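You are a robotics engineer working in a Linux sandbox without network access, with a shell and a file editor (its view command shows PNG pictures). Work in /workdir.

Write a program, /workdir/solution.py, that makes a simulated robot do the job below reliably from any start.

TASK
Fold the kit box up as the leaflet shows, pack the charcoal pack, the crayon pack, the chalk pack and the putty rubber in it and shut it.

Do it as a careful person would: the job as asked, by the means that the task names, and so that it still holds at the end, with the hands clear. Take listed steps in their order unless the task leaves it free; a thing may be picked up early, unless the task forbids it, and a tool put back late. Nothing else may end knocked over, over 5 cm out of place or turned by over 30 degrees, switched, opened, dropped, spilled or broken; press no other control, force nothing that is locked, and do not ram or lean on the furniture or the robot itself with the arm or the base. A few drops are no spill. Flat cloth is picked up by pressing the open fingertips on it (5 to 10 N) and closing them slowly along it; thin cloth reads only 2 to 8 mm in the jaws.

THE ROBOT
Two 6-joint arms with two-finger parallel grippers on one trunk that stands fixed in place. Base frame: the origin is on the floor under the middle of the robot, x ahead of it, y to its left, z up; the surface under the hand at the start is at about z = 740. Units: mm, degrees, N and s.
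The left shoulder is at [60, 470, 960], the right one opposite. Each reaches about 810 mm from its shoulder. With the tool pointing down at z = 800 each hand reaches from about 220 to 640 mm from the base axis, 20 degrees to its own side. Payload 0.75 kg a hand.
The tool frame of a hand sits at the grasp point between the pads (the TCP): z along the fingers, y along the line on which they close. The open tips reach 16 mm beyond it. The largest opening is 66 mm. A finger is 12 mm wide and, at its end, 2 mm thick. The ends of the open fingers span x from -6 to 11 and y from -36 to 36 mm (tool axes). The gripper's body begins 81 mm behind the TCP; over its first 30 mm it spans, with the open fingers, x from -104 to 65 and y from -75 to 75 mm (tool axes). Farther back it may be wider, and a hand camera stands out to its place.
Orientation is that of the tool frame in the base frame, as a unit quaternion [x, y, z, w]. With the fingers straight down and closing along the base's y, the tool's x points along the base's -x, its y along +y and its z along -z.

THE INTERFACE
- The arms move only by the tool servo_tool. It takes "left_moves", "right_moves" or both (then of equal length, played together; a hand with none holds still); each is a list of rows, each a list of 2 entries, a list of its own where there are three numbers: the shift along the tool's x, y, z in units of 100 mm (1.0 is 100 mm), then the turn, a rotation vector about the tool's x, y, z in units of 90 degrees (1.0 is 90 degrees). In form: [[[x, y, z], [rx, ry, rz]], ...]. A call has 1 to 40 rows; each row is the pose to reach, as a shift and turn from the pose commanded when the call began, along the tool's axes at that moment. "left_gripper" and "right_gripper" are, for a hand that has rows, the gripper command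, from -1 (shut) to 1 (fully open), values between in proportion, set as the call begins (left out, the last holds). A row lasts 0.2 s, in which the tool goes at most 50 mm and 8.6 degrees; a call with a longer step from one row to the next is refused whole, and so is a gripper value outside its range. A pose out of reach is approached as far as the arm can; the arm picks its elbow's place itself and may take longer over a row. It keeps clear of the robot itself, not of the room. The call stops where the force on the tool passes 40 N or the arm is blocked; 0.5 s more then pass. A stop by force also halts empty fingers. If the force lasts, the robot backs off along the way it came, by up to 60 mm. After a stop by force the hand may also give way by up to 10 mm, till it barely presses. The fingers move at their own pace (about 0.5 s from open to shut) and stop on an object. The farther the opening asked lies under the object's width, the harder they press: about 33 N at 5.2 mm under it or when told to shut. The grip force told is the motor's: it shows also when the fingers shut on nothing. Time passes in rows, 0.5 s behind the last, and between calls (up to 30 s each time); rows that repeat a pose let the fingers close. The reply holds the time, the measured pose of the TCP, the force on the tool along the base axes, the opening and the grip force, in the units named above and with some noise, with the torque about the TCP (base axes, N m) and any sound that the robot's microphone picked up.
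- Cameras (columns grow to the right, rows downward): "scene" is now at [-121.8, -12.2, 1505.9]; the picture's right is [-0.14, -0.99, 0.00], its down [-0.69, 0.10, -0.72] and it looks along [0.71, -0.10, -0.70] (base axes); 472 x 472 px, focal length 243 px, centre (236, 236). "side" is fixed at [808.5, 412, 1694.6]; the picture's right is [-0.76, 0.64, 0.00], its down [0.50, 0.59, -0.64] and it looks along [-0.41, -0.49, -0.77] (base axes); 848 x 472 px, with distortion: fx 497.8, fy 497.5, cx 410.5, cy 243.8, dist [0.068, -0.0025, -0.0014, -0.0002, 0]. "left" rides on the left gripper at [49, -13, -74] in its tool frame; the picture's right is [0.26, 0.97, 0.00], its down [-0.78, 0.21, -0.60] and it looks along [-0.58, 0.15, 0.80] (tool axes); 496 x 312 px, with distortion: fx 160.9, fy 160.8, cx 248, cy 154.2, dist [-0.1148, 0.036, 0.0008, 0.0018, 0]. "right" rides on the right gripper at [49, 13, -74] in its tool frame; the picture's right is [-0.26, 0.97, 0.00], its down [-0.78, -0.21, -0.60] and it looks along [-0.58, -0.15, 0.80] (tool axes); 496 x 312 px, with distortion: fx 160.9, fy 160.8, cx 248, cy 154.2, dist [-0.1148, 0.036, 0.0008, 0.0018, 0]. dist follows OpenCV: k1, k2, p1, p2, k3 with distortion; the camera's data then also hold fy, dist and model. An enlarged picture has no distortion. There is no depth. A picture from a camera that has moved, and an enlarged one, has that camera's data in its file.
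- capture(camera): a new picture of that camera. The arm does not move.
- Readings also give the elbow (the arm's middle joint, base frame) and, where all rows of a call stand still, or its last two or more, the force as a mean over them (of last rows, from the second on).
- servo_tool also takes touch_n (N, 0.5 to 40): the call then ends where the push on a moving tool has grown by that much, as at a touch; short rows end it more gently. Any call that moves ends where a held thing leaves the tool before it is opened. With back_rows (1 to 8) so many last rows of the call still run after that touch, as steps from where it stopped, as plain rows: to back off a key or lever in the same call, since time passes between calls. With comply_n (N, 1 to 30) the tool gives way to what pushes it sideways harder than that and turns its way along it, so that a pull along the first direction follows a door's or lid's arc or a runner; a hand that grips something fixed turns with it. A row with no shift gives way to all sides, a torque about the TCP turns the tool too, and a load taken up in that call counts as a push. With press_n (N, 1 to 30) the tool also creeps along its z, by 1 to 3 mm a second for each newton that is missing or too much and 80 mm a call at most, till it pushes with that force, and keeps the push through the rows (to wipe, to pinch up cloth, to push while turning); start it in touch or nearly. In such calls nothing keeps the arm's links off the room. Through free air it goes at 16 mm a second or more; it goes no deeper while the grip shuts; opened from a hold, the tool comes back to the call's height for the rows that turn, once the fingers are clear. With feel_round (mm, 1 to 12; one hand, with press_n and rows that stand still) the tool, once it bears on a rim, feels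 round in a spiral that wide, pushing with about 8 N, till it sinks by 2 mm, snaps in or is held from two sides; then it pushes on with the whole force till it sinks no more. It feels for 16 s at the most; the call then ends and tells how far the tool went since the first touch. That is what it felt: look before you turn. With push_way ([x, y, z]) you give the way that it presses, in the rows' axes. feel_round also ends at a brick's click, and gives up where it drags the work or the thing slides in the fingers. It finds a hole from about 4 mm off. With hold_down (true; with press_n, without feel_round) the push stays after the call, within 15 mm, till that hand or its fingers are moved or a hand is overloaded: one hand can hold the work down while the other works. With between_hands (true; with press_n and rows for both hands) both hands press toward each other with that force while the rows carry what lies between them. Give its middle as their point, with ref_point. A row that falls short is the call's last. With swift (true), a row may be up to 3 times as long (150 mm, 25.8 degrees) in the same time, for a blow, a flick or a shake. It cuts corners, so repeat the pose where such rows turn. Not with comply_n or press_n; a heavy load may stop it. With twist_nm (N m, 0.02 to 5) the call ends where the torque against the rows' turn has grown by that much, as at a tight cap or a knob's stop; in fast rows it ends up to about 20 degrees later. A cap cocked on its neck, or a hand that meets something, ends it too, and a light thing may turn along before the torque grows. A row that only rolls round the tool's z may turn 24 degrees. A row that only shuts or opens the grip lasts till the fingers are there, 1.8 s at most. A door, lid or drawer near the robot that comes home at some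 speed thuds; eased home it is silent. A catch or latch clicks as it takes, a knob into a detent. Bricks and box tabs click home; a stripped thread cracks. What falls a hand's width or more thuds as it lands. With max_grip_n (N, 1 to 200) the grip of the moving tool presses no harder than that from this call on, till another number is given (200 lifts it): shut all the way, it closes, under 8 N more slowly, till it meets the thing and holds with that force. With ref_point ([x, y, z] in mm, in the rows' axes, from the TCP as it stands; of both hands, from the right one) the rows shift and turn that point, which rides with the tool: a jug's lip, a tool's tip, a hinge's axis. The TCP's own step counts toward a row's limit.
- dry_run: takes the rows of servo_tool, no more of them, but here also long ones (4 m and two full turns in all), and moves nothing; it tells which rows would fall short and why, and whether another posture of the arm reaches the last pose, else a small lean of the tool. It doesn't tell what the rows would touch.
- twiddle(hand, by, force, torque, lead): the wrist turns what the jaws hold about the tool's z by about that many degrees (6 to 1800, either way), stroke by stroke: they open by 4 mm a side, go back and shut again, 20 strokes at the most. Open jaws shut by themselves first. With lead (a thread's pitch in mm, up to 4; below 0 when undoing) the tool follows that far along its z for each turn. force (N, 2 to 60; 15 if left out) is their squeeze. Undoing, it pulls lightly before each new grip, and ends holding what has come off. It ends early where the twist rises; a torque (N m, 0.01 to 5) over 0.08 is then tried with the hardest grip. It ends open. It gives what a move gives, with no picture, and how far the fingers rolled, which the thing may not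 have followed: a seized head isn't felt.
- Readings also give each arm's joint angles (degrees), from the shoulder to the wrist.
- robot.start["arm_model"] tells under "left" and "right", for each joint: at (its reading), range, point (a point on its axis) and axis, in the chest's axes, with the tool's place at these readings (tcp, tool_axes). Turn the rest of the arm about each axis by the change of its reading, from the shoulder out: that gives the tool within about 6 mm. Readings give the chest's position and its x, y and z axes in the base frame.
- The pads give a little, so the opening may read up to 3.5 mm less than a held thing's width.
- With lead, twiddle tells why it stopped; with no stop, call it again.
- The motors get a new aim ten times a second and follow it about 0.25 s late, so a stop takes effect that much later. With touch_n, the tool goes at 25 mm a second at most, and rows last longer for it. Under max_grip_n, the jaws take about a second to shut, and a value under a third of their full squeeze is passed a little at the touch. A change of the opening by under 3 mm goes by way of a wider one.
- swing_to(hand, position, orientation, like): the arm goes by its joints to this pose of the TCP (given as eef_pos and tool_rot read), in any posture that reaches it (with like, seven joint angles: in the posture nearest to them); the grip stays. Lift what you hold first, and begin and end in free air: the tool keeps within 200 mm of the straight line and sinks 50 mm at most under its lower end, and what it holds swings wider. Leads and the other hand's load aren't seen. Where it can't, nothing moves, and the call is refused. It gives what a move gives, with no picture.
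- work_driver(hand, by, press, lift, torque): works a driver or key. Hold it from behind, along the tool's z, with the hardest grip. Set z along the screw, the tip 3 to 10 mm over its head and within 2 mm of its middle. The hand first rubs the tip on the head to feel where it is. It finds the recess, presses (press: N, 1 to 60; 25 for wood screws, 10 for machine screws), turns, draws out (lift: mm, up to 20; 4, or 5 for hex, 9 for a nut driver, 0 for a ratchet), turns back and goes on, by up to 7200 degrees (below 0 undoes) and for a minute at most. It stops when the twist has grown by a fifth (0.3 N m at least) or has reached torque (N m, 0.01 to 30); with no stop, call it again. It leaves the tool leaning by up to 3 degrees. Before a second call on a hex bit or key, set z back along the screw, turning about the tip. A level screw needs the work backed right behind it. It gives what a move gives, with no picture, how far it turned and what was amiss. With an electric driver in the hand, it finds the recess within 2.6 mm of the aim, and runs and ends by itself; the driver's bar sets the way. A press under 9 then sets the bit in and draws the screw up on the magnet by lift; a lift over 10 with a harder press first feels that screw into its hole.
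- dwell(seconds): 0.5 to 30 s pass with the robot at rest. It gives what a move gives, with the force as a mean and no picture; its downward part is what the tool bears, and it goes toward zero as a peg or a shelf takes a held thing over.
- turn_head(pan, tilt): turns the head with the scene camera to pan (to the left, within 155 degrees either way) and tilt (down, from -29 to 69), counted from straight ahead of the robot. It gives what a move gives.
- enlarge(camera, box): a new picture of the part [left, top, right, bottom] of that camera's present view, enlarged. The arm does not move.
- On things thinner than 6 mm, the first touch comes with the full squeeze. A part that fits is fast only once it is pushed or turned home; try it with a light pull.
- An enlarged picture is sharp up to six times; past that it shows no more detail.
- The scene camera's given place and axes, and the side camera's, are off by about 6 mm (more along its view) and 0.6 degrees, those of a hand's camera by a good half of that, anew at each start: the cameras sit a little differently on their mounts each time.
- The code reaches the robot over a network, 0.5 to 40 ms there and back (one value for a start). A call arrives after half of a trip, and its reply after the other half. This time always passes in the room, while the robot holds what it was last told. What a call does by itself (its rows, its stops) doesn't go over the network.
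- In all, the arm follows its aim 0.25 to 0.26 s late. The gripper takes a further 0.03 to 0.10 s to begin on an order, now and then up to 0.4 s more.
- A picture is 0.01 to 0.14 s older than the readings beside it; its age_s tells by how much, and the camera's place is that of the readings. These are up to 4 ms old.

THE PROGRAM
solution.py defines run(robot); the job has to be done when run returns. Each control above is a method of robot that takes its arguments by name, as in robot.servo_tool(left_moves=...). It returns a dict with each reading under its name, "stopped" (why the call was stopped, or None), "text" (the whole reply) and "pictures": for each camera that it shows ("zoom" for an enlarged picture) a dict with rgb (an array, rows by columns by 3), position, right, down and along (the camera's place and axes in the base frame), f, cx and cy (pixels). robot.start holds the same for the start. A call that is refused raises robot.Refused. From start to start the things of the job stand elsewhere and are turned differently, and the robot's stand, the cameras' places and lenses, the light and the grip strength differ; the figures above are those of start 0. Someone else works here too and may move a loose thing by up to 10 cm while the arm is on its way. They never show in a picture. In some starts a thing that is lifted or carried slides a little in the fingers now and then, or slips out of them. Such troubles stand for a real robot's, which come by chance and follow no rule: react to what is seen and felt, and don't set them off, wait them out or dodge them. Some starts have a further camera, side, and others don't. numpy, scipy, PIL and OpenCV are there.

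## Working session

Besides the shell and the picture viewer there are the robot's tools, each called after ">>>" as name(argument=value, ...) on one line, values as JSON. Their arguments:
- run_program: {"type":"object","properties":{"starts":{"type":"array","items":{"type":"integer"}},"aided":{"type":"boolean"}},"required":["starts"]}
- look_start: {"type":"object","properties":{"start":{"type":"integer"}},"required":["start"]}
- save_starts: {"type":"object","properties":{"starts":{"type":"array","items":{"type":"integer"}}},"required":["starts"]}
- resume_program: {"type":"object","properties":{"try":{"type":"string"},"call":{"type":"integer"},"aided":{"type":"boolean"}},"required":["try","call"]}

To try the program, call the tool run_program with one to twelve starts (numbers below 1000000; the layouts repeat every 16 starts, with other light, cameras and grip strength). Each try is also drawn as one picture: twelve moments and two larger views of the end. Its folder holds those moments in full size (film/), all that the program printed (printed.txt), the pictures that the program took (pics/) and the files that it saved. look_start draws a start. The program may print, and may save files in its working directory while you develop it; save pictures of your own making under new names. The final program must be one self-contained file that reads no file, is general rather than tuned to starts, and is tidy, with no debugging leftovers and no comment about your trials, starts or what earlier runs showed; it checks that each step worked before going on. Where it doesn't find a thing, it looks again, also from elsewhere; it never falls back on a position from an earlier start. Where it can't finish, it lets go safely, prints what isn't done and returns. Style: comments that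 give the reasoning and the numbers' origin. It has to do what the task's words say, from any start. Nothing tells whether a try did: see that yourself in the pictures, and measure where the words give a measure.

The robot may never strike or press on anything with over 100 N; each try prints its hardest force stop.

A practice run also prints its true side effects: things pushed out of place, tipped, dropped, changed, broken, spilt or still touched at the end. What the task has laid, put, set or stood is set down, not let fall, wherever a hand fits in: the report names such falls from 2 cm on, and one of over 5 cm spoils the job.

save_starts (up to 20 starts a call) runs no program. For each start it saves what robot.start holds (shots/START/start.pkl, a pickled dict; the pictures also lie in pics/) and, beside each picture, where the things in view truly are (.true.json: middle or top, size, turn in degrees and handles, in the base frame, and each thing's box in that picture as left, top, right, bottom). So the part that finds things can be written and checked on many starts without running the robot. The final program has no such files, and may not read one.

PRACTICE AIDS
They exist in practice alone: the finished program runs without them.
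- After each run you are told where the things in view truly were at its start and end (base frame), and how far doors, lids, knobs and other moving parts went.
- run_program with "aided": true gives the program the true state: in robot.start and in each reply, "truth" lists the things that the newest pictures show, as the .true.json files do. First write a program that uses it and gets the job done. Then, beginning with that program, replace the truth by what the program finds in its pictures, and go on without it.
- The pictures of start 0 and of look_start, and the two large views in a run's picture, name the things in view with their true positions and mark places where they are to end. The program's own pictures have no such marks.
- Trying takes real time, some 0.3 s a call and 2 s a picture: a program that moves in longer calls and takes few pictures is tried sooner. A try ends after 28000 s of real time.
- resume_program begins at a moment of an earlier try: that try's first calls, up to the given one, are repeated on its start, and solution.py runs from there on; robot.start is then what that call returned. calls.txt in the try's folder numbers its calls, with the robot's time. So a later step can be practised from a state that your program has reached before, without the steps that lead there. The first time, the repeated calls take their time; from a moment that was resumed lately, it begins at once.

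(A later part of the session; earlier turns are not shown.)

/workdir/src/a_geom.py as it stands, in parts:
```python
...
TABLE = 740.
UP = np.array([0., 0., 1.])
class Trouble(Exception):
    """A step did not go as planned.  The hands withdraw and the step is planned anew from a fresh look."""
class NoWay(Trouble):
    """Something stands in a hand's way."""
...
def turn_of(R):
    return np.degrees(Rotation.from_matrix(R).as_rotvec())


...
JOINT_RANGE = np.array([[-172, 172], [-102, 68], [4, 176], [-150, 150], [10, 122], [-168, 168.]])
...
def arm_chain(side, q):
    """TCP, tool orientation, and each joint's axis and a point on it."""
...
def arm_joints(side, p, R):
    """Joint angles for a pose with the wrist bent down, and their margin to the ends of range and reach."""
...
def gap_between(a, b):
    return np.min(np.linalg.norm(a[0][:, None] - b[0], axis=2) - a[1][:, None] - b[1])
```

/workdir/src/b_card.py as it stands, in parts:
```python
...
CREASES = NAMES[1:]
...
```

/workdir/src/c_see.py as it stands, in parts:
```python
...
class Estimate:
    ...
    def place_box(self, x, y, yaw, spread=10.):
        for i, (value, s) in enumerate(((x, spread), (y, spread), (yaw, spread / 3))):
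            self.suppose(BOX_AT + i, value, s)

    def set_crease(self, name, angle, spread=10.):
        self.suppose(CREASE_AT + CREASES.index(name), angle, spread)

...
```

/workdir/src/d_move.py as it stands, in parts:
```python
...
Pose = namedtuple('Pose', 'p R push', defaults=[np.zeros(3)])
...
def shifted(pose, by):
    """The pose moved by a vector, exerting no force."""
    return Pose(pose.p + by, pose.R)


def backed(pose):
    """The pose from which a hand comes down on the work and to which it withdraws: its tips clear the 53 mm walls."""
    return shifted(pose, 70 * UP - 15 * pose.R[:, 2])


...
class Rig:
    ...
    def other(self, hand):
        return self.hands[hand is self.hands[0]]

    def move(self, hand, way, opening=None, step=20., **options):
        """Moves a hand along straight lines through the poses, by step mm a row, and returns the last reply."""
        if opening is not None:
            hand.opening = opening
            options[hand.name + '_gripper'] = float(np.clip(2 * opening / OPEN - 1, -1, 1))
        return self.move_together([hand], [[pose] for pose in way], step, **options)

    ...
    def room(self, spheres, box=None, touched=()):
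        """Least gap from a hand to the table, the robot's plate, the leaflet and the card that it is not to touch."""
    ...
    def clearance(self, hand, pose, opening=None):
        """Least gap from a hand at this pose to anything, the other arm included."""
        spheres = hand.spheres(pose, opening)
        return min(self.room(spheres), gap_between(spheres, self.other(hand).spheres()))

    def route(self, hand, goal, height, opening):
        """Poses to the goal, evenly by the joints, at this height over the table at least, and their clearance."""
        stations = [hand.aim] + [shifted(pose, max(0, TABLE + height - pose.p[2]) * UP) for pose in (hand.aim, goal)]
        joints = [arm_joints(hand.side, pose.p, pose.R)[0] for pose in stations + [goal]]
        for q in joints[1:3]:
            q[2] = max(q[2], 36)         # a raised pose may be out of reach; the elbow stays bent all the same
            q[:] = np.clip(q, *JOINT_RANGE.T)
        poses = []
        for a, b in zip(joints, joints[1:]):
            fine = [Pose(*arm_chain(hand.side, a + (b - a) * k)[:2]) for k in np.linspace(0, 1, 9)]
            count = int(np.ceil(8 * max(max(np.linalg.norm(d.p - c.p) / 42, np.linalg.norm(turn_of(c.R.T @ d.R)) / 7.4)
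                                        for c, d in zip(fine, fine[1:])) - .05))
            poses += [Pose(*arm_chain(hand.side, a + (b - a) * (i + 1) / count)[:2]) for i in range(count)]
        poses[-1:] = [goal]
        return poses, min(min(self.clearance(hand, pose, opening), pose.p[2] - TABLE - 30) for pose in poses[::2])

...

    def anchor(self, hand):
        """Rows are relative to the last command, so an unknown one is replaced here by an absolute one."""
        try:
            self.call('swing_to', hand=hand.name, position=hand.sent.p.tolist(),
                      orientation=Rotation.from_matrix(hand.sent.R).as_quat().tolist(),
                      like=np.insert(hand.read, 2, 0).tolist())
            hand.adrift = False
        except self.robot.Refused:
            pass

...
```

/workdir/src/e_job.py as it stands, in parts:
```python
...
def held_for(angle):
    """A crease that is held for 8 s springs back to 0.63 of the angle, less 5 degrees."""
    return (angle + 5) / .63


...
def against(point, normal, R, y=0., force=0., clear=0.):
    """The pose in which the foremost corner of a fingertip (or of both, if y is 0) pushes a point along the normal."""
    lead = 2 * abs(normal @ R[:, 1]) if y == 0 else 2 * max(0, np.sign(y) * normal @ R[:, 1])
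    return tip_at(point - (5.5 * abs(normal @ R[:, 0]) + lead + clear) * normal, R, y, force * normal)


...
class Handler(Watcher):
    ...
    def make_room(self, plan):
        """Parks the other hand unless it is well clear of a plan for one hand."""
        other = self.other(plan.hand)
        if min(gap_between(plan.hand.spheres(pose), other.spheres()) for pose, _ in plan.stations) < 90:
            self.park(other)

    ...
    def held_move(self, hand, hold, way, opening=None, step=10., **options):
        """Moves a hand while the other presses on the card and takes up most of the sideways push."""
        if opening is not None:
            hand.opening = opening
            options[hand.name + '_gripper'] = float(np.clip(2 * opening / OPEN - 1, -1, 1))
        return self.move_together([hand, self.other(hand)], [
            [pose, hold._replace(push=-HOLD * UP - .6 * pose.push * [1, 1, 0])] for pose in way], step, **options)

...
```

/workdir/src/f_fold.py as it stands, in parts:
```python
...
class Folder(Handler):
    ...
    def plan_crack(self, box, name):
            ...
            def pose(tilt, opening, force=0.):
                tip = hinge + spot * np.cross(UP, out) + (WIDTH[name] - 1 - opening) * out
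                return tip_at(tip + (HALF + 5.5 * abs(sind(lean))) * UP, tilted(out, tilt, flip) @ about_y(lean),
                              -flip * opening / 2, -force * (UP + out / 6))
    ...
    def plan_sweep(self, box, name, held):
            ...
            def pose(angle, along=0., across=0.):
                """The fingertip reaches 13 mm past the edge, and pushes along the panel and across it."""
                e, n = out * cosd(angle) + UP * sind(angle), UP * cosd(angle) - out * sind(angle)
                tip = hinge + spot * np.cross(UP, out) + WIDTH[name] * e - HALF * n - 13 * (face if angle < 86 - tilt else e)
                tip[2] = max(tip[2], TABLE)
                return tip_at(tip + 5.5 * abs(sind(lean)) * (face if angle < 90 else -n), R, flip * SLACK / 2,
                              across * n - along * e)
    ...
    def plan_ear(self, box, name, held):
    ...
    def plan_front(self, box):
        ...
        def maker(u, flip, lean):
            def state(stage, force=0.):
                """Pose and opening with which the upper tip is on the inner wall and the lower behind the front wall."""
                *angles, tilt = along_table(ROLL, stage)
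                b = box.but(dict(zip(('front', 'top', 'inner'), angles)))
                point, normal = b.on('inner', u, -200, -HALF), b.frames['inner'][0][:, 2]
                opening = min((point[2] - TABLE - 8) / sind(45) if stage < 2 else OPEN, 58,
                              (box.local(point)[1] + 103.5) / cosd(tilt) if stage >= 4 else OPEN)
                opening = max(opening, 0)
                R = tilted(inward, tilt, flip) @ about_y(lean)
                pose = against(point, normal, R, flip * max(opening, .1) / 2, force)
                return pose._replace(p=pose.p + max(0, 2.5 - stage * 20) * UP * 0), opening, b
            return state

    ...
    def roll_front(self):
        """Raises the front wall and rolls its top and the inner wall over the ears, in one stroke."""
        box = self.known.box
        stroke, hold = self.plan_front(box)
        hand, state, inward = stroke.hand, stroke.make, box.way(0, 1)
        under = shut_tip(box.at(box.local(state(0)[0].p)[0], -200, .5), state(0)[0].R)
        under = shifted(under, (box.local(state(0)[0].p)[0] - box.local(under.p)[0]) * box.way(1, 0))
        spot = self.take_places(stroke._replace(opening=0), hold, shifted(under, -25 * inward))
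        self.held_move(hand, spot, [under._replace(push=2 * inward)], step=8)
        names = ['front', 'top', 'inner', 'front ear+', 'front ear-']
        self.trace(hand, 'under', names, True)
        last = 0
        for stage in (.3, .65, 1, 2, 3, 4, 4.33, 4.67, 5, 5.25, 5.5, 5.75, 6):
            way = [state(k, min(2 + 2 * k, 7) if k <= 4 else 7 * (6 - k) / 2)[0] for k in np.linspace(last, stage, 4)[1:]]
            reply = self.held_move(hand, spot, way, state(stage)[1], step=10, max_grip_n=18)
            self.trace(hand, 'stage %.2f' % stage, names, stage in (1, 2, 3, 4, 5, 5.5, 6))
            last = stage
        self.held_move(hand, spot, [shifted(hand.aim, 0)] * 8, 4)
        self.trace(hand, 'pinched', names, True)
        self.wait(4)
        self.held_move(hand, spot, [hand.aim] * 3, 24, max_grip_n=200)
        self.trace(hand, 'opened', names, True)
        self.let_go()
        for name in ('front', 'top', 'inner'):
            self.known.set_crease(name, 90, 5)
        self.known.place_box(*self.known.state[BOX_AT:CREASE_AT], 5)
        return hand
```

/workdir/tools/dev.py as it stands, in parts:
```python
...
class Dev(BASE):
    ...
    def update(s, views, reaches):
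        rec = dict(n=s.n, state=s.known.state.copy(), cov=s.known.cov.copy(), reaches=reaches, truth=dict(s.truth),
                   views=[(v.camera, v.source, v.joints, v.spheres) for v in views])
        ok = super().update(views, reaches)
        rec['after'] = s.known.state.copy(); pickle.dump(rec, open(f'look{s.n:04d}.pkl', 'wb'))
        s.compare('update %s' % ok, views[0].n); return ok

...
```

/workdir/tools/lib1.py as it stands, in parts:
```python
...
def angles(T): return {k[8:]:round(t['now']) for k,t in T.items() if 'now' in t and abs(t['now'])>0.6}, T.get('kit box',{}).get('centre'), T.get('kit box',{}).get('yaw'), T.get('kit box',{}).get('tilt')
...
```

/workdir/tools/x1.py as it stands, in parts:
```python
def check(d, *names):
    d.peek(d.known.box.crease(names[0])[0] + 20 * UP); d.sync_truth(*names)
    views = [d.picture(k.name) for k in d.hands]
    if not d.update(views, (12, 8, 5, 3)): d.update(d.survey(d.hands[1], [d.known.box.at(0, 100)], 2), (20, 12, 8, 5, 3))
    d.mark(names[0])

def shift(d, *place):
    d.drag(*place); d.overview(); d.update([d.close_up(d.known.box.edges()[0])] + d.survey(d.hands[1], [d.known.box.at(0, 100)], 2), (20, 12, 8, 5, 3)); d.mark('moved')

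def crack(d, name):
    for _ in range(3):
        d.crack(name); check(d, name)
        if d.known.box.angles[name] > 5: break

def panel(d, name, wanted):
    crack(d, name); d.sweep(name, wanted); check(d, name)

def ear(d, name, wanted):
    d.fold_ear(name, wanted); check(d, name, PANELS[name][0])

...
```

```bash
cd /workdir; cat tools/dev.py tools/x1.py tools/mock2.py tools/mont.py tools/drawfit.py
```

```text
# ---- development only
import pickle, time, os
np.set_printoptions(precision=1, suppress=True, linewidth=200)
TRUE_NAMES = {'side+': 'right side', 'side-': 'left side', 'front ear+': 'right front ear', 'front ear-': 'left front ear',
              'back ear+': 'right back ear', 'back ear-': 'left back ear', 'front': 'front wall', 'top': 'wall top',
              'inner': 'inner wall', 'back': 'back wall', 'lid': 'lid', 'wing+': 'right lid wing', 'wing-': 'left lid wing', 'flap': 'lid flap'}
BASE = Job if 'Job' in globals() else Folder


class Dev(BASE):
    def __init__(s, robot, resume=None):
        s.n = 0; s.truth = {}; s.t = 0; s.marks = {}; s.log = []
        if resume:
            run, mark = resume
            import glob
            d = pickle.load(open(glob.glob(f'/workdir/runs/{run}_*/marks.pkl')[0] if '_' not in run else f'/workdir/runs/{run}/marks.pkl', 'rb'))
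            s.marks = {k: v for k, v in d.items() if k <= mark}; st = pickle.loads(d[mark])
            s.robot = robot; s.known = Estimate(); s.known.__dict__.update(st.pop('known'))
            s.hands = Hand('left', s.known), Hand('right', s.known)
            for h, v in zip(s.hands, st.pop('hands')):
                h.__dict__.update(v); h.aim = Pose(*h.aim); h.sent = Pose(*h.sent)
            s.last_view = {}
            for k, v in st.pop('last_view').items():
                s.last_view[k] = View.__new__(View); s.last_view[k].__dict__.update(v)
            s.__dict__.update(st); s.n = mark
        else:
            super().__init__(robot); s.take(robot.start)
        s.t0 = time.time()

    def mark(s, text=''):
        st = {k: v for k, v in s.__dict__.items() if k not in ('robot', 'marks', 'log', 't0')}
        st['known'] = dict(s.known.__dict__, built=(None, None))
        st['hands'] = [{k: tuple(v) if k in ('aim', 'sent') else v for k, v in h.__dict__.items() if k != 'known'} for h in s.hands]
        st['last_view'] = {k: {a: b for a, b in v.__dict__.items() if a not in ('rgb', 'warmth', 'green', 'light')} for k, v in s.last_view.items()}
        s.marks[s.n] = pickle.dumps(st); pickle.dump(s.marks, open('marks.pkl', 'wb')); pickle.dump(s.log, open('log.pkl', 'wb'))
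        print(f'== MARK {s.n} t={s.t:.0f} real={time.time()-s.t0:.0f} {text}')

    def take(s, r):
        s.t = r.get('t', s.t); s.grasp = {k: r.get(k + '_grasp_force') for k in ('left', 'right')}
        for t in r.get('truth') or []: s.truth[t['name']] = dict(t, n=s.n)
        extra = [l for l in r['text'].split('\n') if not l.startswith(('t:', 'left_', 'right_', 'chest', 'head', 'stops so')) and 'joints allow' not in l and l.strip()]
        if extra and s.n and not r.get('pictures') and not r.get('stopped'): print('TEXT', s.n, extra)
        if 'left_eef_pos' in r and s.n:
            for h in s.hands: s.log.append((s.n, h.side, h.read, tuple(getattr(s, 'sending', {}).get(h.name, h.sent)), h.force, r[h.name + '_moment'], h.aim.push))
        if r.get('stopped'): print('STOP', s.n, r['stopped'])

    def call(s, control, **kw):
        s.n += 1; s.sending = {}
        for h in s.hands:
            if control == 'servo_tool' and h.name + '_moves' in kw:
                t, w = kw[h.name + '_moves'][-1]; s.sending[h.name] = (h.sent.p + h.sent.R @ t * 100, h.sent.R @ turn(np.array(w) * 90))
        try: r = super().call(control, **kw)
        except s.robot.Refused as e:
            print('REFUSED', s.n, control, str(e)[:150]); raise
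        s.take(r); return r

    def view_of(s, camera, picture):
        v = super().view_of(camera, picture); v.n = s.n; v.source = picture; return v

    def update(s, views, reaches):
        rec = dict(n=s.n, state=s.known.state.copy(), cov=s.known.cov.copy(), reaches=reaches, truth=dict(s.truth),
                   views=[(v.camera, v.source, v.joints, v.spheres) for v in views])
        ok = super().update(views, reaches)
        rec['after'] = s.known.state.copy(); pickle.dump(rec, open(f'look{s.n:04d}.pkl', 'wb'))
        s.compare('update %s' % ok, views[0].n); return ok

    def true_angle(s, name):
        t = s.truth.get('kit box ' + TRUE_NAMES[name]); return t and (t['now'], t['n'])

    def compare(s, text, since=0):
        b = s.known.box; t = s.truth.get('kit box'); out = f'[{s.n}] {text} box {b.origin[:2]} {b.yaw:.1f}'
        if t: out += f" true {t['centre'][:2]} {t['yaw']} tilt {t['tilt']}"
        for k in CREASES:
            a = s.true_angle(k); a = a[0] if a and a[1] >= since else None
            if abs(b.angles[k]) > 1.5 and a is not None or (a is not None and abs(a) > 1.5): out += f' | {k} {b.angles[k]:.0f}/{a:.0f}'
        print(out)

    def peek(s, point, half=90, cam='side'):
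        if cam == 'side' and not hasattr(s, 'side'):
            s.side = None
        c = s.side if cam == 'side' and s.side else None
        if c is None: return s.close_up(np.array([point - half, point + half]))
        d = point - c['position']; z = d @ c['along']; u = c['cx'] + c['f'] * (d @ c['right']) / z; v = c['cy'] + c['f'] * (d @ c['down']) / z
        k = c['f'] * half / z; H, W = c['shape']
        s.call('enlarge', camera='side', box=[int(max(0, u - k * W / H)), int(max(0, v - k)), int(min(W, u + k * W / H)), int(min(H, v + k))])

    def zoom(s, hand, point, half=16):
        pic = s.call('capture', camera=hand.name)['pictures'][hand.name]
        v = s.view_of(hand.name, pic); eye, axes = v.pose(s.known.state)
        uv = cv2.projectPoints(((point - eye) @ axes)[None], np.zeros(3), np.zeros(3), np.array([[pic['f'], 0, pic['cx']], [0, pic['fy'], pic['cy']], [0, 0, 1]]), np.array(pic['dist'], float))[0].ravel()
        k = pic['f'] * half / ((point - eye) @ axes[:, 2])
        s.call('enlarge', camera=hand.name, box=[int(np.clip(x, 0, m)) for x, m in zip(np.r_[uv - [1.6 * k, k], uv + [1.6 * k, k]], (496, 312) * 2)])

    def trace(s, hand, text, name=None, picture=False):
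        b = s.known.box; now = hand.now; extra = ''
        if picture or PEEK:
            s.peek(now.p)
            for k in ([name] if isinstance(name, str) else name or []):
                a = s.true_angle(k); extra += f' {k}={a[0]:.0f}' if a and a[1] == s.n else f' {k}=?'
            t = s.truth.get('kit box')
            if t and t['n'] == s.n: extra += f" box {t['centre']} {t['yaw']} {t['tilt']}"
        print(f'[{s.n}] {hand.name[0]} {text}: err', (now.p - hand.aim.p) @ b.axes, 'F', hand.force @ b.axes, f'w {hand.width}' + extra)

    def sync_truth(s, *names):
        for k in names:
            a = s.true_angle(k)
            if a: s.known.set_crease(k, a[0], 3)

PEEK = False
def begin(robot, resume=None):
    d = Dev(robot, resume)
    c = robot.start.get('pictures', {}).get('side')
    if c and not resume: d.side = dict({k: np.array(v) for k, v in c.items() if k != 'rgb'}, shape=c['rgb'].shape[:2])
    return d


def quiet(f):
    """keeps the reply short: the print-out goes to a file"""
    def run(robot):
        import sys, traceback
        out = sys.stdout; sys.stdout = open('trace.txt', 'w', buffering=1)
        try: f(robot)
        except BaseException:
            tb = traceback.format_exc(); print(tb); sys.stdout = out; print(tb[-500:])
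        sys.stdout = out
    return run
def check(d, *names):
    d.peek(d.known.box.crease(names[0])[0] + 20 * UP); d.sync_truth(*names)
    views = [d.picture(k.name) for k in d.hands]
    if not d.update(views, (12, 8, 5, 3)): d.update(d.survey(d.hands[1], [d.known.box.at(0, 100)], 2), (20, 12, 8, 5, 3))
    d.mark(names[0])

def shift(d, *place):
    d.drag(*place); d.overview(); d.update([d.close_up(d.known.box.edges()[0])] + d.survey(d.hands[1], [d.known.box.at(0, 100)], 2), (20, 12, 8, 5, 3)); d.mark('moved')

def crack(d, name):
    for _ in range(3):
        d.crack(name); check(d, name)
        if d.known.box.angles[name] > 5: break

def panel(d, name, wanted):
    crack(d, name); d.sweep(name, wanted); check(d, name)

def ear(d, name, wanted):
    d.fold_ear(name, wanted); check(d, name, PANELS[name][0])

@quiet
def run(robot):
    d = begin(robot, ('030', 64)) if robot.start['t'] else begin(robot)
    if not d.n: d.calibrate(); d.drag(400, 150, 180)
    panel(d, 'side-', 93); panel(d, 'wing-', 95); shift(d, 435, 140, 180); panel(d, 'side+', 93)
    for name in ('front ear+', 'front ear-', 'back ear+', 'back ear-'): ear(d, name, 85)
    crack(d, 'inner'); d.roll_front(); check(d, 'front', 'top', 'inner')
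    panel(d, 'flap', 98); panel(d, 'wing+', 95)
"""kinematic stand-in with a flat-shaded rendering: catches crashes before a real try"""
import sys, pickle, json, glob, runpy, numpy as np, cv2, os
from scipy.spatial.transform import Rotation as Rot
G={}; exec(open('/workdir/solution.py').read(),G)
class Refused(Exception): pass
class Mock:
    Refused=Refused
    def __init__(s,n):
        s.start=pickle.load(open(f'/workdir/shots/{n}/start.pkl','rb')); s.t=0; s.st={}; s.mount={}; s.calls=0
        T={t['name']:t for f in glob.glob(f'/workdir/shots/{n}/pics/*.true.json') for t in json.load(open(f))['things']}
        s.box=G['Box'](*T['kit box']['centre'][:2],T['kit box']['yaw'],{}); s.follow=None
        for h,side in (('left',1),('right',-1)):
            p,R=np.array(s.start[h+'_eef_pos']),Rot.from_quat(s.start[h+'_tool_rot']).as_matrix(); q=G['arm_joints'](side,p,R)[0]
            cp,cR=G['arm_chain'](side,q-G['joint_load'](side,q)[0])[:2]; s.st[h]=dict(p=cp,R=cR,w=66.,qm=q,side=side)
            c=s.start['pictures'][h]; s.mount[h]=((np.array(c['position'])-p)@R,R.T@np.column_stack([c['right'],c['down'],c['along']]))
    def upd(s,h):
        a=s.st[h]; q,m=G['arm_joints'](a['side'],a['p'],a['R'])
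        if m<-4: print('!! limit',h,q,m)
        sag,f=G['joint_load'](a['side'],q); a['qm']=np.clip(a['qm'],q+sag-f,q+sag+f)
    def pose(s,h): return G['arm_chain'](s.st[h]['side'],s.st[h]['qm'])[:2]
    def reply(s):
        s.calls+=1; r=dict(s.start); r['t']=s.t; r['text']=''; r['pictures']={}
        for h,a in s.st.items():
            p,R=s.pose(h); low=min((p+R@np.array([2.5,k*a['w']/2,16]))[2] for k in (-1,1)); d=max(0,743-low)
            r[h+'_eef_pos']=(p+[0,0,d]).tolist(); r[h+'_tool_rot']=Rot.from_matrix(R).as_quat().tolist(); r[h+'_width']=a['w']; r[h+'_ft_force']=[0,0,d]
        return r
    def swing_to(s,hand,position,orientation,like=None):
        a=s.st[hand]; a['p']=np.array(position); a['R']=Rot.from_quat(orientation).as_matrix(); s.upd(hand); s.t+=1; return s.reply()
    def servo_tool(s,**kw):
        for h,a in s.st.items():
            if h+'_moves' not in kw: continue
            p0,R0=a['p'],a['R']; assert 1<=len(kw[h+'_moves'])<=40
            for t,w in kw[h+'_moves']:
                p=p0+R0@np.array(t)*100; R=R0@Rot.from_rotvec(np.array(w)*np.pi/2).as_matrix()
                if np.linalg.norm(p-a['p'])>50 or np.degrees(Rot.from_matrix(a['R'].T@R).magnitude())>8.6: raise Refused('row too long')
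                a['p'],a['R']=p,R; s.upd(h)
            if h+'_gripper' in kw: a['w']=(kw[h+'_gripper']+1)*33
            n=len(kw[h+'_moves'])
        s.t+=.5+.2*n; return s.reply()
    def draw(s,c):
        import gc
        if s.follow is None: s.follow=[o for o in gc.get_objects() if isinstance(o,G['Rig'])][0]
        box=s.follow.known.box if s.follow.box_found and s.calls>12 else s.box
        H,W=c['rgb'].shape[:2]; im=np.zeros((H,W,3),np.uint8); im[:]=(90,110,135); A=np.column_stack([c['right'],c['down'],c['along']])
        uv=np.stack(np.meshgrid(np.arange(W)+.5,np.arange(H)+.5),-1).reshape(-1,2); rays=np.c_[(uv-[c['cx'],c['cy']])/c['f'],np.ones(len(uv))]@A.T
        im.reshape(-1,3)[np.isfinite(box.first_hit(np.array(c['position']),rays))]=(170,135,95)
        return dict({k:v for k,v in c.items() if k not in('dist','fy')},rgb=im)
    def capture(s,camera):
        r=s.reply(); c=dict(s.start['pictures'][camera])
        if camera in s.st:
            p,R=s.pose(camera); A=R@s.mount[camera][1]; c.update(position=p+R@s.mount[camera][0],right=A[:,0],down=A[:,1],along=A[:,2])
        r['pictures']={camera:s.draw(c)}; return r
    def enlarge(s,camera,box):
        r=s.reply(); c=dict(s.start['pictures'][camera]); k=c['rgb'].shape[1]/(box[2]-box[0])
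        c.update(f=c['f']*k,cx=(c['cx']-box[0])*k,cy=(c['cy']-box[1])*k); r['pictures']={'zoom':s.draw(c)}; return r
    def dwell(s,seconds): s.t+=seconds; return s.reply()
    def turn_head(s,pan,tilt): return s.reply()
if __name__=='__main__':
    os.makedirs('/tmp/mock',exist_ok=True); os.chdir('/tmp/mock')
    m=Mock(int(sys.argv[1])); G['run'](m); print('mock ok, t=',m.t,'calls',m.calls)
import sys
from PIL import Image, ImageDraw
def mont(files,out,cols=3,w=560):
    ims=[Image.open(f).convert('RGB') for f in files]
    ims=[im.resize((w,int(im.height*w/im.width)),Image.LANCZOS) for im in ims]
    h=max(im.height for im in ims); rows=(len(ims)+cols-1)//cols
    W=Image.new('RGB',(w*cols,h*rows))
    for i,im in enumerate(ims):
        ImageDraw.Draw(im).text((3,3),files[i].split('/')[-1][:-4],fill=(255,255,0)); W.paste(im,((i%cols)*w,(i//cols)*h))
    W.save(out)
if __name__=='__main__':
    mont(sys.argv[3:],'/workdir/pics/m.png',int(sys.argv[1]),int(sys.argv[2]))
def overlay(view,state,k=2,reach=3):
    im=cv2.resize(view.rgb,None,fx=k,fy=k,interpolation=cv2.INTER_CUBIC); pose=view.pose(state); o=Outline(view,pose,box_of(state)); want=o.pixel.copy(); tab=o.on_table.copy(); idx=o.index.copy()
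    o.match(view,reach); got=np.isin(idx,o.index)
    for p,t,g in zip(want,tab,got): cv2.circle(im,tuple(np.round((p+.5)*k-.5).astype(int)),1,((0,255,0) if t else (0,255,255)) if g else ((255,0,0) if t else (255,0,255)),-1)
    return im
```

```bash
cd /workdir; cat > tools/build.sh <<'E'
#!/bin/bash
cd /workdir; cat src/a_geom.py src/b_card.py src/c_see.py src/c2_find.py src/d_move.py src/d2_look.py src/e_*.py src/f_*.py $(ls src/[g-z]_*.py 2>/dev/null) "$@" > solution.py; python -m py_compile solution.py
E
cat > tools/load.py <<'E'
import glob
SRC=''.join(open(f).read() for f in [f'/workdir/src/{n}.py' for n in 'a_geom b_card c_see c2_find d_move d2_look'.split()]+sorted(glob.glob('/workdir/src/[e-z]_*.py')))
exec(SRC)
import pickle, json, time
np.set_printoptions(precision=1,suppress=True,linewidth=200)
def truth_of(n):
    T={}
    for f in glob.glob(f'/workdir/shots/{n}/pics/*.true.json'):
        for t in json.load(open(f))['things']: T[t['name']]=t
    return T
E
python - <<'E'
s=open('/workdir/src/d_move.py').read()
old=s[s.index("    def route(self"):s.index("    def anchor(")]
new='''    def clearances(self, hand, pose, opening):
        """Gaps to the things, to the other arm, and from the fingertips to 14 mm over the table."""
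        spheres = hand.spheres(pose, opening)
        return np.array([self.room(spheres), gap_between(spheres, self.other(hand).spheres()), pose.p[2] - TABLE - 30])

    def route(self, hand, goal, height):
        """Poses to the goal, evenly by the joints, at this height over the table at least."""
        stations = [hand.aim] + [shifted(pose, max(0, TABLE + height - pose.p[2]) * UP) for pose in (hand.aim, goal)]
        joints = [arm_joints(hand.side, pose.p, pose.R)[0] for pose in stations + [goal]]
        for q in joints[1:3]:
            q[2] = max(q[2], 36)         # a raised pose may be out of reach; the elbow stays bent all the same
            q[:] = np.clip(q, *JOINT_RANGE.T)
        poses = []
        for a, b in zip(joints, joints[1:]):
            fine = [Pose(*arm_chain(hand.side, a + (b - a) * k)[:2]) for k in np.linspace(0, 1, 9)]
            count = int(np.ceil(8 * max(max(np.linalg.norm(d.p - c.p) / 42, np.linalg.norm(turn_of(c.R.T @ d.R)) / 7.4)
                                        for c, d in zip(fine, fine[1:])) - .05))
            poses += [Pose(*arm_chain(hand.side, a + (b - a) * (i + 1) / count)[:2]) for i in range(count)]
        return poses[:-1] + [goal]

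    def travel(self, hand, goal, opening=None, height=0):
        """Goes through free air to a pose, by the lowest way that is clear."""
        wide = max(hand.opening, opening or 0)
        ends = np.array([self.clearances(hand, pose, wide) for pose in (hand.aim, goal)])
        if ends[1, 1] < 0:
            raise NoWay('the other hand is in the way')
        need = np.minimum(ends.min(0), 20) - 3
        for over in (height, 130, 190, 260, 330):
            poses = self.route(hand, goal, max(over, height))
            if all(np.all(self.clearances(hand, pose, wide) >= need) for pose in poses):
                break
        else:
            raise NoWay('no clear way for the %s hand' % hand.name)
        self.move(hand, poses, opening, step=45)
        if hand.adrift and self.clearance(hand, goal) > 40 and goal.p[2] > TABLE + 100:
            self.anchor(hand)

'''
s=s.replace(old,new)
open('/workdir/src/d_move.py','w').write(s)
s=open('/workdir/src/e_job.py').read()
s=s.replace('''        if min(gap_between(plan.hand.spheres(pose), other.spheres()) for pose, _ in plan.stations) < 90:
''','''        poses = [pose for pose, _ in plan.stations]
        if min(gap_between(plan.hand.spheres(pose), other.spheres()) for pose in poses + [backed(poses[0])]) < 90:
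''')
open('/workdir/src/e_job.py','w').write(s)
s=open('/workdir/src/f_fold.py').read()
s=s.replace('''                pose = against(point, normal, R, flip * max(opening, .1) / 2, force)
                return pose._replace(p=pose.p + max(0, 2.5 - stage * 20) * UP * 0), opening, b
''','''                return against(point, normal, R, flip * max(opening, .1) / 2, force), opening, b
''').replace("reply = self.held_move(hand, spot, way, state(stage)[1]","self.held_move(hand, spot, way, state(stage)[1]")
open('/workdir/src/f_fold.py','w').write(s)
E
tools/build.sh tools/dev.py tools/x1.py; time python tools/mock2.py 4; cut -c1-130 /tmp/mock/trace.txt | tail -30
```

```text
Traceback (most recent call last):
  File "<string>", line 1363, in run
  File "<string>", line 1393, in run
  File "<string>", line 1386, in ear
  File "<string>", line 1176, in fold_ear
  File "<string>", line 1170, in plan_ear
  File "<string>", line 962, in best_pair
Trouble: the two hands cannot get there together

mock ok, t= 437.99999999999966 calls 252
== MARK 167 t=292 real=58 side+
[172] l closed: err [ 4.7 -8.9  2.1] F [ 0.   0.  16.6] w 39.0
[174] l tilted: err [ 2.3 -7.6 -1.1] F [ 0.   0.  14.5] w 39.0 side+=?
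[179] update True box [434.6 144.8] -179.6
== MARK 179 t=310 real=63 side+
[184] l closed: err [ 4.7 -8.9  2. ] F [ 0.   0.  16.5] w 39.0
[186] l tilted: err [ 2.3 -7.6 -1.1] F [ 0.   0.  14.3] w 39.0 side+=?
[191] update True box [434.1 146.7] -179.5
== MARK 191 t=329 real=66 side+
[201] r held 163 by 0.0 N: err [  0.7   6.6 -14.8] F [0.  0.  4.3] w 54.0 side+=?
[206] update True box [433.  145.8] -179.3
== MARK 206 t=361 real=73 side+
[217] l held 143 by -4.0 N: err [ 0.6  0.4 -0.3] F [0. 0. 0.] w 0.0 front ear+=? side+=?
[222] update True box [433.4 145.9] -179.2
== MARK 222 t=393 real=80 front ear+
[232] l held 143 by -3.2 N: err [-0.7  0.7 -0.1] F [0. 0. 0.] w 0.0 front ear-=? side-=?
[237] update True box [432.9 146.2] -179.2
== MARK 237 t=416 real=86 front ear-
[247] r held 143 by -3.8 N: err [ 0.4  0.4 -0.6] F [0. 0. 0.] w 0.0 back ear+=? side+=?
[252] update True box [432.9 146.8] -179.1
== MARK 252 t=438 real=93 back ear+
Traceback (most recent call last):
  File "<string>", line 1363, in run
  File "<string>", line 1393, in run
  File "<string>", line 1386, in ear
  File "<string>", line 1176, in fold_ear
  File "<string>", line 1170, in plan_ear
  File "<string>", line 962, in best_pair
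Trouble: the two hands cannot get there together

real	1m36.099s
user	1m12.634s
sys	0m16.587s
```

```bash
cd /workdir; cat > tools/offline.py <<'E'
exec(open('/workdir/tools/load.py').read())
class Fake:
    class Refused(Exception): pass
    def __init__(s,n): s.start=pickle.load(open(f'/workdir/shots/{n}/start.pkl','rb'))
def planner(n=4,leaflet=True):
    J=(Job if 'Job' in globals() else Folder)(Fake(n)); J.box_found=True
    if leaflet:
        T=truth_of(n); L=[t for k,t in T.items() if 'leaflet' in k][0]
        J.leaf=L
    return J
def put(J,x,y,yaw,angles):
    J.known.place_box(x,y,yaw)
    for k in CREASES: J.known.set_crease(k,angles.get(k,0))
    return J.known.box
E
cat > /tmp/t.py <<'E'
exec(open('/workdir/tools/offline.py').read())
J=planner(4); print(J.leaf)
A={'side+':93,'side-':93,'wing-':95,'front ear+':85,'front ear-':85,'back ear+':85}
b=put(J,433,146.8,-179,A)
orig=J.ranked
def rk(plans,touched):
    plans=list(plans); r=orig(plans,touched)
    print(len(plans),'->',len(r),[(p.hand.name[0],round(w,1)) for w,p,_ in r[:12]]); return r
J.ranked=rk
try: J.plan_ear(b,'back ear-',143)
except Trouble as e: print(e)
b=put(J,433,146.8,-179,dict(A,**{'wing-':0}))
try: J.plan_ear(b,'back ear-',143)
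except Trouble as e: print(e)
E
python /tmp/t.py
```

```text
Traceback (most recent call last):
  File "/tmp/t.py", line 2, in <module>
    J=planner(4); print(J.leaf)
  File "<string>", line 8, in planner
IndexError: list index out of range
```

```bash
cd /workdir; python - <<'E'
exec(open('/workdir/tools/load.py').read())
T=truth_of(4)
for k,t in T.items(): print(k,{a:b for a,b in t.items() if a not in('name','box')})
E
sed -i "s/if 'leaflet' in k\]\[0\]/if 'leaflet' in k or 'sheet' in k or 'instr' in k]/" tools/offline.py; python /tmp/t.py
```

```text
kit box {'centre': [412.0, 35.0, 741.0], 'size': [193.0, 203.0, 3.0], 'yaw': -165.0, 'tilt': 0, 'foot_top_z': [740.0, 743.0]}
charcoal pack {'centre': [512.0, 430.0, 749.0], 'size': [135.0, 36.0, 18.0], 'yaw': -65.0, 'tilt': 0, 'foot_top_z': [740.0, 758.0]}
kit box inside {'top': [413.0, 33.0, 743.0], 'size': [166.0, 166.0], 'yaw': -165.0}
crayon pack {'centre': [650.0, 365.0, 748.0], 'size': [98.0, 52.0, 17.0], 'yaw': 138.0, 'tilt': 0, 'foot_top_z': [740.0, 757.0]}
chalk pack {'centre': [631.0, -557.0, 750.0], 'size': [86.0, 44.0, 20.0], 'yaw': 45.0, 'tilt': 0, 'foot_top_z': [740.0, 760.0]}
putty rubber {'centre': [500.0, -499.0, 749.0], 'size': [46.0, 40.0, 18.0], 'yaw': 42.0, 'tilt': 0, 'foot_top_z': [740.0, 758.0]}
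kit box front wall {'centre': [378.0, 158.0, 741.0], 'moves': 'turns', 'axis': [0.96, 0.27, 0.0], 'pivot': [385.0, 133.0, 741.0], 'now': -0.0, 'shut_open': [90.0, 0.0]}
kit box wall top {'centre': [370.0, 187.0, 741.0], 'moves': 'turns', 'axis': [0.96, 0.27, 0.0], 'pivot': [371.0, 184.0, 741.0], 'now': -0.0, 'shut_open': [90.0, 0.0]}
kit box right lid wing {'centre': [371.0, -241.0, 741.0], 'handles': [[359.0, -257.0, 741.0]], 'moves': 'turns', 'axis': [-0.27, 0.96, 0.0], 'pivot': [391.0, -232.0, 741.0], 'now': 0.0, 'shut_open': [90.0, 0.0]}
kit box right back ear {'centre': [328.0, -121.0, 741.0], 'handles': [[338.0, -142.0, 741.0]], 'moves': 'turns', 'axis': [-0.96, -0.27, 0.0], 'pivot': [319.0, -93.0, 741.0], 'now': 0.0, 'shut_open': [90.0, 0.0]}
kit box inner wall {'centre': [362.0, 215.0, 741.0], 'handles': [[357.0, 233.0, 741.0]], 'moves': 'turns', 'axis': [0.96, 0.27, 0.0], 'pivot': [369.0, 190.0, 741.0], 'now': 0.0, 'shut_open': [90.0, 0.0]}
kit box lid {'centre': [479.0, -207.0, 741.0], 'moves': 'turns', 'axis': [-0.96, -0.27, 0.0], 'pivot': [454.0, -114.0, 741.0], 'now': 0.0, 'shut_open': [90.0, 0.0]}
kit box left front ear {'centre': [497.0, 190.0, 741.0], 'handles': [[481.0, 210.0, 741.0]], 'moves': 'turns', 'axis': [0.96, 0.27, 0.0], 'pivot': [505.0, 162.0, 741.0], 'now': -0.0, 'shut_open': [90.0, 0.0]}
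kit box back wall {'centre': [447.0, -89.0, 741.0], 'moves': 'turns', 'axis': [-0.96, -0.27, 0.0], 'pivot': [439.0, -63.0, 741.0], 'now': -0.0, 'shut_open': [90.0, 0.0]}
kit box right front ear {'centre': [260.0, 125.0, 741.0], 'handles': [[258.0, 148.0, 741.0]], 'moves': 'turns', 'axis': [0.96, 0.27, 0.0], 'pivot': [267.0, 96.0, 741.0], 'now': -0.0, 'shut_open': [90.0, 0.0]}
kit box left side {'centre': [531.0, 68.0, 741.0], 'moves': 'turns', 'axis': [0.27, -0.96, 0.0], 'pivot': [505.0, 60.0, 741.0], 'now': 0.0, 'shut_open': [90.0, 0.0]}
[]
20 -> 0 []
720 -> 185 [('l', 25.0), ('l', 25.0), ('l', 25.0), ('l', 24.0), ('l', 24.0), ('l', 24.0), ('l', 23.7), ('l', 23.7), ('l', 23.7), ('l', 23.7), ('l', 23.7), ('l', 23.7)]
the two hands cannot get there together
20 -> 0 []
720 -> 185 [('l', 25.0), ('l', 25.0), ('l', 25.0), ('l', 24.0), ('l', 24.0), ('l', 24.0), ('l', 23.7), ('l', 23.7), ('l', 23.7), ('l', 23.7), ('l', 23.7), ('l', 23.7)]
the two hands cannot get there together
```

```bash
cd /workdir; python - <<'E'
s=open('tools/x1.py').read()
i=s.index("    panel(d, 'side-', 93)")
s=s[:i]+"""    panel(d, 'side-', 93); shift(d, 375, 125, 180)
    for name in ('front ear-', 'back ear-'): ear(d, name, 85)
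    panel(d, 'wing-', 95); panel(d, 'flap', 98); shift(d, 435, 140, 180); panel(d, 'side+', 93)
    for name in ('front ear+', 'back ear+'): ear(d, name, 85)
    crack(d, 'inner'); d.roll_front(); check(d, 'front', 'top', 'inner')
    panel(d, 'wing+', 95)
"""
open('tools/x1.py','w').write(s)
E
cat > tools/feas.py <<'E'
exec(open('/workdir/tools/offline.py').read())
import sys
J=planner(4)
S=[('side-',93),('side+',93),('front ear-',85),('back ear-',85),('front ear+',85),('back ear+',85),('inner',90),('wing-',95),('flap',98),('wing+',95)]
last={}
orig=J.ranked
def rk(plans,touched):
    r=orig(plans,touched); last.setdefault('w',[]).append(r[0][0] if r else None)
    if not r: raise Trouble('x')
    return r
J.ranked=rk
def feas(place):
    A={}; out=[]
    for name,w in S:
        last.clear()
        try:
            if 'ear' in name: J.plan_ear(put(J,*place,A),name,143)
            else:
                J.plan_crack(put(J,*place,A),name)
                b=put(J,*place,dict(A,**{name:11}))
                if name=='inner': J.plan_front(b)
                else: J.plan_sweep(b,name,held_for(w)+7)
            out.append('%3.0f'%min(last['w']))
        except Trouble as e: out.append({1:' c-',2:' s-',3:' h-'}[len(last['w'])] if last['w'][-1] is None else ' p-')
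        A[name]=w
        if name=='inner': A.update(front=90,top=90)
    return ' '.join(out)
if __name__=='__main__':
    print(' '*16,' '.join(n.replace('front ','f').replace('back ','b').replace('ear','e').replace('side','s').replace('wing','w')[:3].rjust(3) for n,_ in S))
    for place in eval(sys.argv[1]):
        t=time.time(); print(str(place).ljust(16),feas(place),'%.0fs'%(time.time()-t),flush=True)
E
export OMP_NUM_THREADS=1 OPENBLAS_NUM_THREADS=1
(python tools/feas.py "[(x,y,180) for y in (100,140) for x in (350,375,400,425,445)]" > /tmp/f1.txt &  python tools/feas.py "[(x,y,a) for a,y in ((195,110),(165,140)) for x in (350,375,400,425,445)]" > /tmp/f2.txt; wait); cat /tmp/f1.txt /tmp/f2.txt
```

```text
                  s-  s+ fe- be- fe+ be+ inn  w- fla  w+
(350, 100, 180)   21  c-  25  25  21  21  25  22  22  c- 10s
(375, 100, 180)   21  c-  25  25  23  23  25  22  22  c- 9s
(400, 100, 180)   20  s-  25  25  25  25  25  22  22   6 14s
(425, 100, 180)   16  18  25  25  25  25  25  22  22  22 18s
(445, 100, 180)   11  21  25  21  25  25  25  19  22  22 12s
(350, 140, 180)   21  c-  25  25  21  15  25  22  22  c- 10s
(375, 140, 180)   21  c-  25  25  23  21  25  22  22  c- 10s
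(400, 140, 180)   21  s-  25  22  25  25  25  22  22   6 10s
(425, 140, 180)   18  18  25  17  25  25  25  20  22  22 12s
(445, 140, 180)   14  21  25  c-  25  23  25  16  22  22 11s
                  s-  s+ fe- be- fe+ be+ inn  w- fla  w+
(350, 110, 195)   21  c-  23  23  c-  25  24  13  22  22 11s
(375, 110, 195)   21   3  23  21  13  25  24  s-  22  22 11s
(400, 110, 195)   21  18  23  17  21  25  25  c-  22  22 13s
(425, 110, 195)   21  21  23  c-  23  23  25  c-  22  22 9s
(445, 110, 195)   20  21  23  c-  25  23  25  c-  22  22 8s
(350, 140, 165)   21  c-  25  23  25  c-  25  22  22  c- 8s
(375, 140, 165)   20   3  25  23  25   6  25  22  22  c- 11s
(400, 140, 165)   13  18  25  23  25  14  25  22  22  c- 9s
(425, 140, 165)   s-  21  25  25  25  20  25  22  22  c- 10s
(445, 140, 165)   s-  21  25  22  25  25  24  22  22   9 10s
```

```bash
cd /workdir; python - <<'E'
s=open('tools/x1.py').read()
i=s.index("    panel(d, 'side-', 93)")
s=s[:i]+"""    shift(d, 427, 100, 180); panel(d, 'side-', 93); panel(d, 'side+', 93)
    for name in ('front ear-', 'back ear-', 'front ear+', 'back ear+'): ear(d, name, 85)
    crack(d, 'inner'); d.roll_front(); check(d, 'front', 'top', 'inner')
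    panel(d, 'wing-', 95); panel(d, 'flap', 98); panel(d, 'wing+', 95)
"""
open('tools/x1.py','w').write(s)
E
tools/build.sh tools/dev.py tools/x1.py; export OMP_NUM_THREADS=1 OPENBLAS_NUM_THREADS=1; time python tools/mock2.py 4; cut -c1-130 /tmp/mock/trace.txt | tail -5
```

```text
mock ok, t= 728.3000000000003 calls 441
[426] update True box [426.  103.1] -177.5
== MARK 426 t=700 real=123 wing+
[436] l held 166 by 0.0 N: err [  0.7  -7.4 -10.4] F [ 0.   0.  10.9] w 54.0 wing+=?
[441] update True box [425.9 103. ] -177.4
== MARK 441 t=728 real=128 wing+
real	2m9.058s
user	1m14.401s
sys	0m28.115s
```

>>> resume_program(try="030_start4", call=64, aided=true)

```text
start 4: the program ran to its end; ended at 295 s after 69 calls; force stops 0; side effects: none; picture: runs/041_start4/film.png
truly, at the start (base frame, mm): kit box middle [412.0, 35.0, 741.0], turned -165.0 degrees; charcoal pack middle [512.0, 430.0, 749.0], turned -65.0 degrees; kit box inside top [413.0, 33.0, 743.0], turned -165.0 degrees; crayon pack middle [650.0, 365.0, 748.0], turned 138.0 degrees; chalk pack middle [631.0, -557.0, 750.0], turned 45.0 degrees; putty rubber middle [500.0, -499.0, 749.0], turned 42.0 degrees; kit box front wall middle [378.0, 158.0, 741.0], turned to -0.0 degrees (shut 90.0, open 0.0); kit box wall top middle [370.0, 187.0, 741.0], turned to -0.0 degrees (shut 90.0, open 0.0); kit box right lid wing middle [371.0, -241.0, 741.0], turned to 0.0 degrees (shut 90.0, open 0.0); kit box right back ear middle [328.0, -121.0, 741.0], turned to 0.0 degrees (shut 90.0, open 0.0); kit box inner wall middle [362.0, 215.0, 741.0], turned to 0.0 degrees (shut 90.0, open 0.0); kit box lid middle [479.0, -207.0, 741.0], turned to 0.0 degrees (shut 90.0, open 0.0);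 kit box left front ear middle [497.0, 190.0, 741.0], turned to -0.0 degrees (shut 90.0, open 0.0); kit box back wall middle [447.0, -89.0, 741.0], turned to -0.0 degrees (shut 90.0, open 0.0); kit box right front ear middle [260.0, 125.0, 741.0], turned to -0.0 degrees (shut 90.0, open 0.0); kit box left side middle [531.0, 68.0, 741.0], turned to 0.0 degrees (shut 90.0, open 0.0)
truly, at the end (base frame, mm): kit box middle [389.0, 100.0, 742.0], turned -178.0 degrees; charcoal pack middle [512.0, 430.0, 749.0], turned -65.0 degrees; kit box inside top [389.0, 98.0, 743.0], turned -178.0 degrees; crayon pack middle [650.0, 365.0, 748.0], turned 138.0 degrees; chalk pack middle [631.0, -557.0, 750.0], turned 45.0 degrees; putty rubber middle [500.0, -499.0, 749.0], turned 42.0 degrees; kit box right side middle [266.0, 96.0, 742.0], turned to 0.1 degrees (shut 90.0, open 0.0); kit box right back ear middle [270.0, -32.0, 742.0], turned to 0.2 degrees (shut 90.0, open 0.0); kit box right front ear middle [262.0, 223.0, 742.0], turned to 0.2 degrees (shut 90.0, open 0.0); kit box back wall middle [393.0, -29.0, 742.0], turned to -0.0 degrees (shut 90.0, open 0.0); kit box front wall middle [385.0, 228.0, 742.0], turned to 0.1 degrees (shut 90.0, open 0.0); kit box wall top middle [384.0, 258.0, 742.0], turned to 0.4 degrees (shut 90.0, open 0.0); kit box inner wall middle [383.0, 287.0, 742.0], turned to -0.0 degrees (shut 90.0, open 0.0); kit box left side middle [512.0, 104.0, 742.0], turned to 0.2 degrees (shut 90.0, open 0.0); kit box right lid wing middle [284.0, -159.0, 742.0], turned to 0.2 degrees (shut 90.0, open 0.0); kit box left back ear middle [516.0, -24.0, 742.0], turned to 0.5 degrees (shut 90.0, open 0.0)
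truly, parts that move: kit box front wall turns from 90 (shut) to 0 (open) degrees: -0 at the start, -0 to 0.3 on the way, 0.1 at the end; kit box wall top turns from 90 (shut) to 0 (open) degrees: -0 at the start, -0 to 0.7 on the way, 0.4 at the end; kit box right lid wing turns from 90 (shut) to 0 (open) degrees: 0 at the start, 0 to 0.2 on the way, 0.2 at the end; kit box right back ear turns from 90 (shut) to 0 (open) degrees: 0 at the start, 0 to 0.2 on the way, 0.2 at the end; kit box inner wall turns from 90 (shut) to 0 (open) degrees: 0 at the start, 0 to 0 on the way, -0 at the end; kit box lid turns from 90 (shut) to 0 (open) degrees: 0 at the start, 0 to 0.1 on the way, -0 at the end; kit box left front ear turns from 90 (shut) to 0 (open) degrees: -0 at the start, -0 to 0.5 on the way, 0.4 at the end; kit box back wall turns from 90 (shut) to 0 (open) degrees: -0 at the start, -0.1 to -0 on the way, -0 at the end
 7 * out + 7 * UP), shifted(seat, 7 * out)], step=14)
    ~~~~~~~~~^^^^^^^^^^^^^^^^^^^^^^^^^^^^^^^^^^^^^^^^^^^^^^^^^^^^^^^^^^^^^^^^^^^^^^^^^^
  File "solution.py", line 678, in move
    return self.move_together([hand], [[pose] for pose in way], step, **options)
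           ~~~~~~~~~~~~~~~~~~^^^^^^^^^^^^^^^^^^^^^^^^^^^^^^^^^^^^^^^^^^^^^^^^^^^
  File "solution.py", line 700, in move_together
    raise Trouble(reply['stopped'] or 'a pose was not reached')
<run_path>.Trouble: a pose was not reached
```

```bash
cd /workdir; cut -c1-260 runs/041_start4/trace.txt | grep -v "^  " ; tail -25 runs/041_start4/calls.txt | cut -c1-150; ls runs/041_start4/pics | tail -30
```

```text
[78] update True box [426.8 105. ] -180.5 true [428.0, 104.0] 179.0 tilt 0
== MARK 78 t=187 real=33 moved
[83] l closed: err [ 4.  -2.1 -0.3] F [-8.6  2.4 15.3] w 41.1
[85] l tilted: err [ 5.7 -2.2 -2.6] F [-3.9  2.1 13.7] w 38.5 side-=0 box [419.0, 103.0, 742.0] 180.0 0
[90] update True box [413.8 104. ] -179.7 true [415.0, 102.0] -180.0 tilt 0
== MARK 90 t=209 real=63 side-
[95] l closed: err [ 4.3 -1.5 -0.3] F [-9.7  5.4 15. ] w 41.4
[97] l tilted: err [ 6.  -0.9 -2.5] F [-3.5  4.1 13.7] w 38.3 side-=0 box [405.0, 101.0, 741.0] -180.0 0
[102] update True box [400.8 102.2] -178.9 true [401.0, 100.0] -179.0 tilt 0
== MARK 102 t=229 real=90 side-
[108] l closed: err [ 3.1 -2.   0.1] F [-9.8  5.4 13.2] w 41.0
[110] l tilted: err [ 4.8 -1.9 -2.3] F [-3.6  3.2 13.8] w 38.2 side-=0 box [393.0, 99.0, 741.0] -179.0 0
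[115] update True box [388.8  99.3] -178.5 true [389.0, 98.0] -179.0 tilt 0
== MARK 115 t=257 real=119 side-
[125] l held 163 by 0.0 N: err [ 4.7 -2.2 -9.3] F [-0.3  0.  -0.8] w 53.6 side-=0 box [389.0, 100.0, 741.0] -178.0 0
[130] update True box [388.2  99.9] -177.9 true [389.0, 100.0] -178.0 tilt 0
== MARK 130 t=286 real=146 side-
TEXT 133 ["left hand out of reach, approached as far as the arm can: row 6 (row 6: the arm would meet the robot's body; short by 7.0 mm and 0.0 degrees)"]
Traceback (most recent call last):
<run_path>.Trouble: a pose was not reached

109 254.0 s servo_tool
110 254.0 s enlarge
111 255.7 s servo_tool
112 257.2 s servo_tool
113 257.2 s enlarge
114 257.3 s capture
115 257.3 s capture
116 261.1 s servo_tool
117 266.0 s servo_tool
118 267.9 s servo_tool
119 269.1 s servo_tool
120 274.2 s servo_tool
121 276.4 s servo_tool
122 278.3 s servo_tool
123 280.2 s servo_tool
124 282.1 s servo_tool
125 282.1 s enlarge
126 284.1 s servo_tool
127 286.0 s servo_tool
128 286.0 s enlarge
129 286.0 s capture
130 286.1 s capture
131 291.2 s servo_tool
132 293.4 s servo_tool
133 295.1 s servo_tool
118_zoom.json
118_zoom.png
119_left.json
119_left.png
120_right.json
120_right.png
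128_zoom.json
128_zoom.png
131_zoom.json
131_zoom.png
132_left.json
132_left.png
133_right.json
133_right.png
143_zoom.json
143_zoom.png
146_zoom.json
146_zoom.png
147_left.json
147_left.png
148_right.json
148_right.png
160_zoom.json
160_zoom.png
163_zoom.json
163_zoom.png
164_left.json
164_left.png
165_right.json
165_right.png
```

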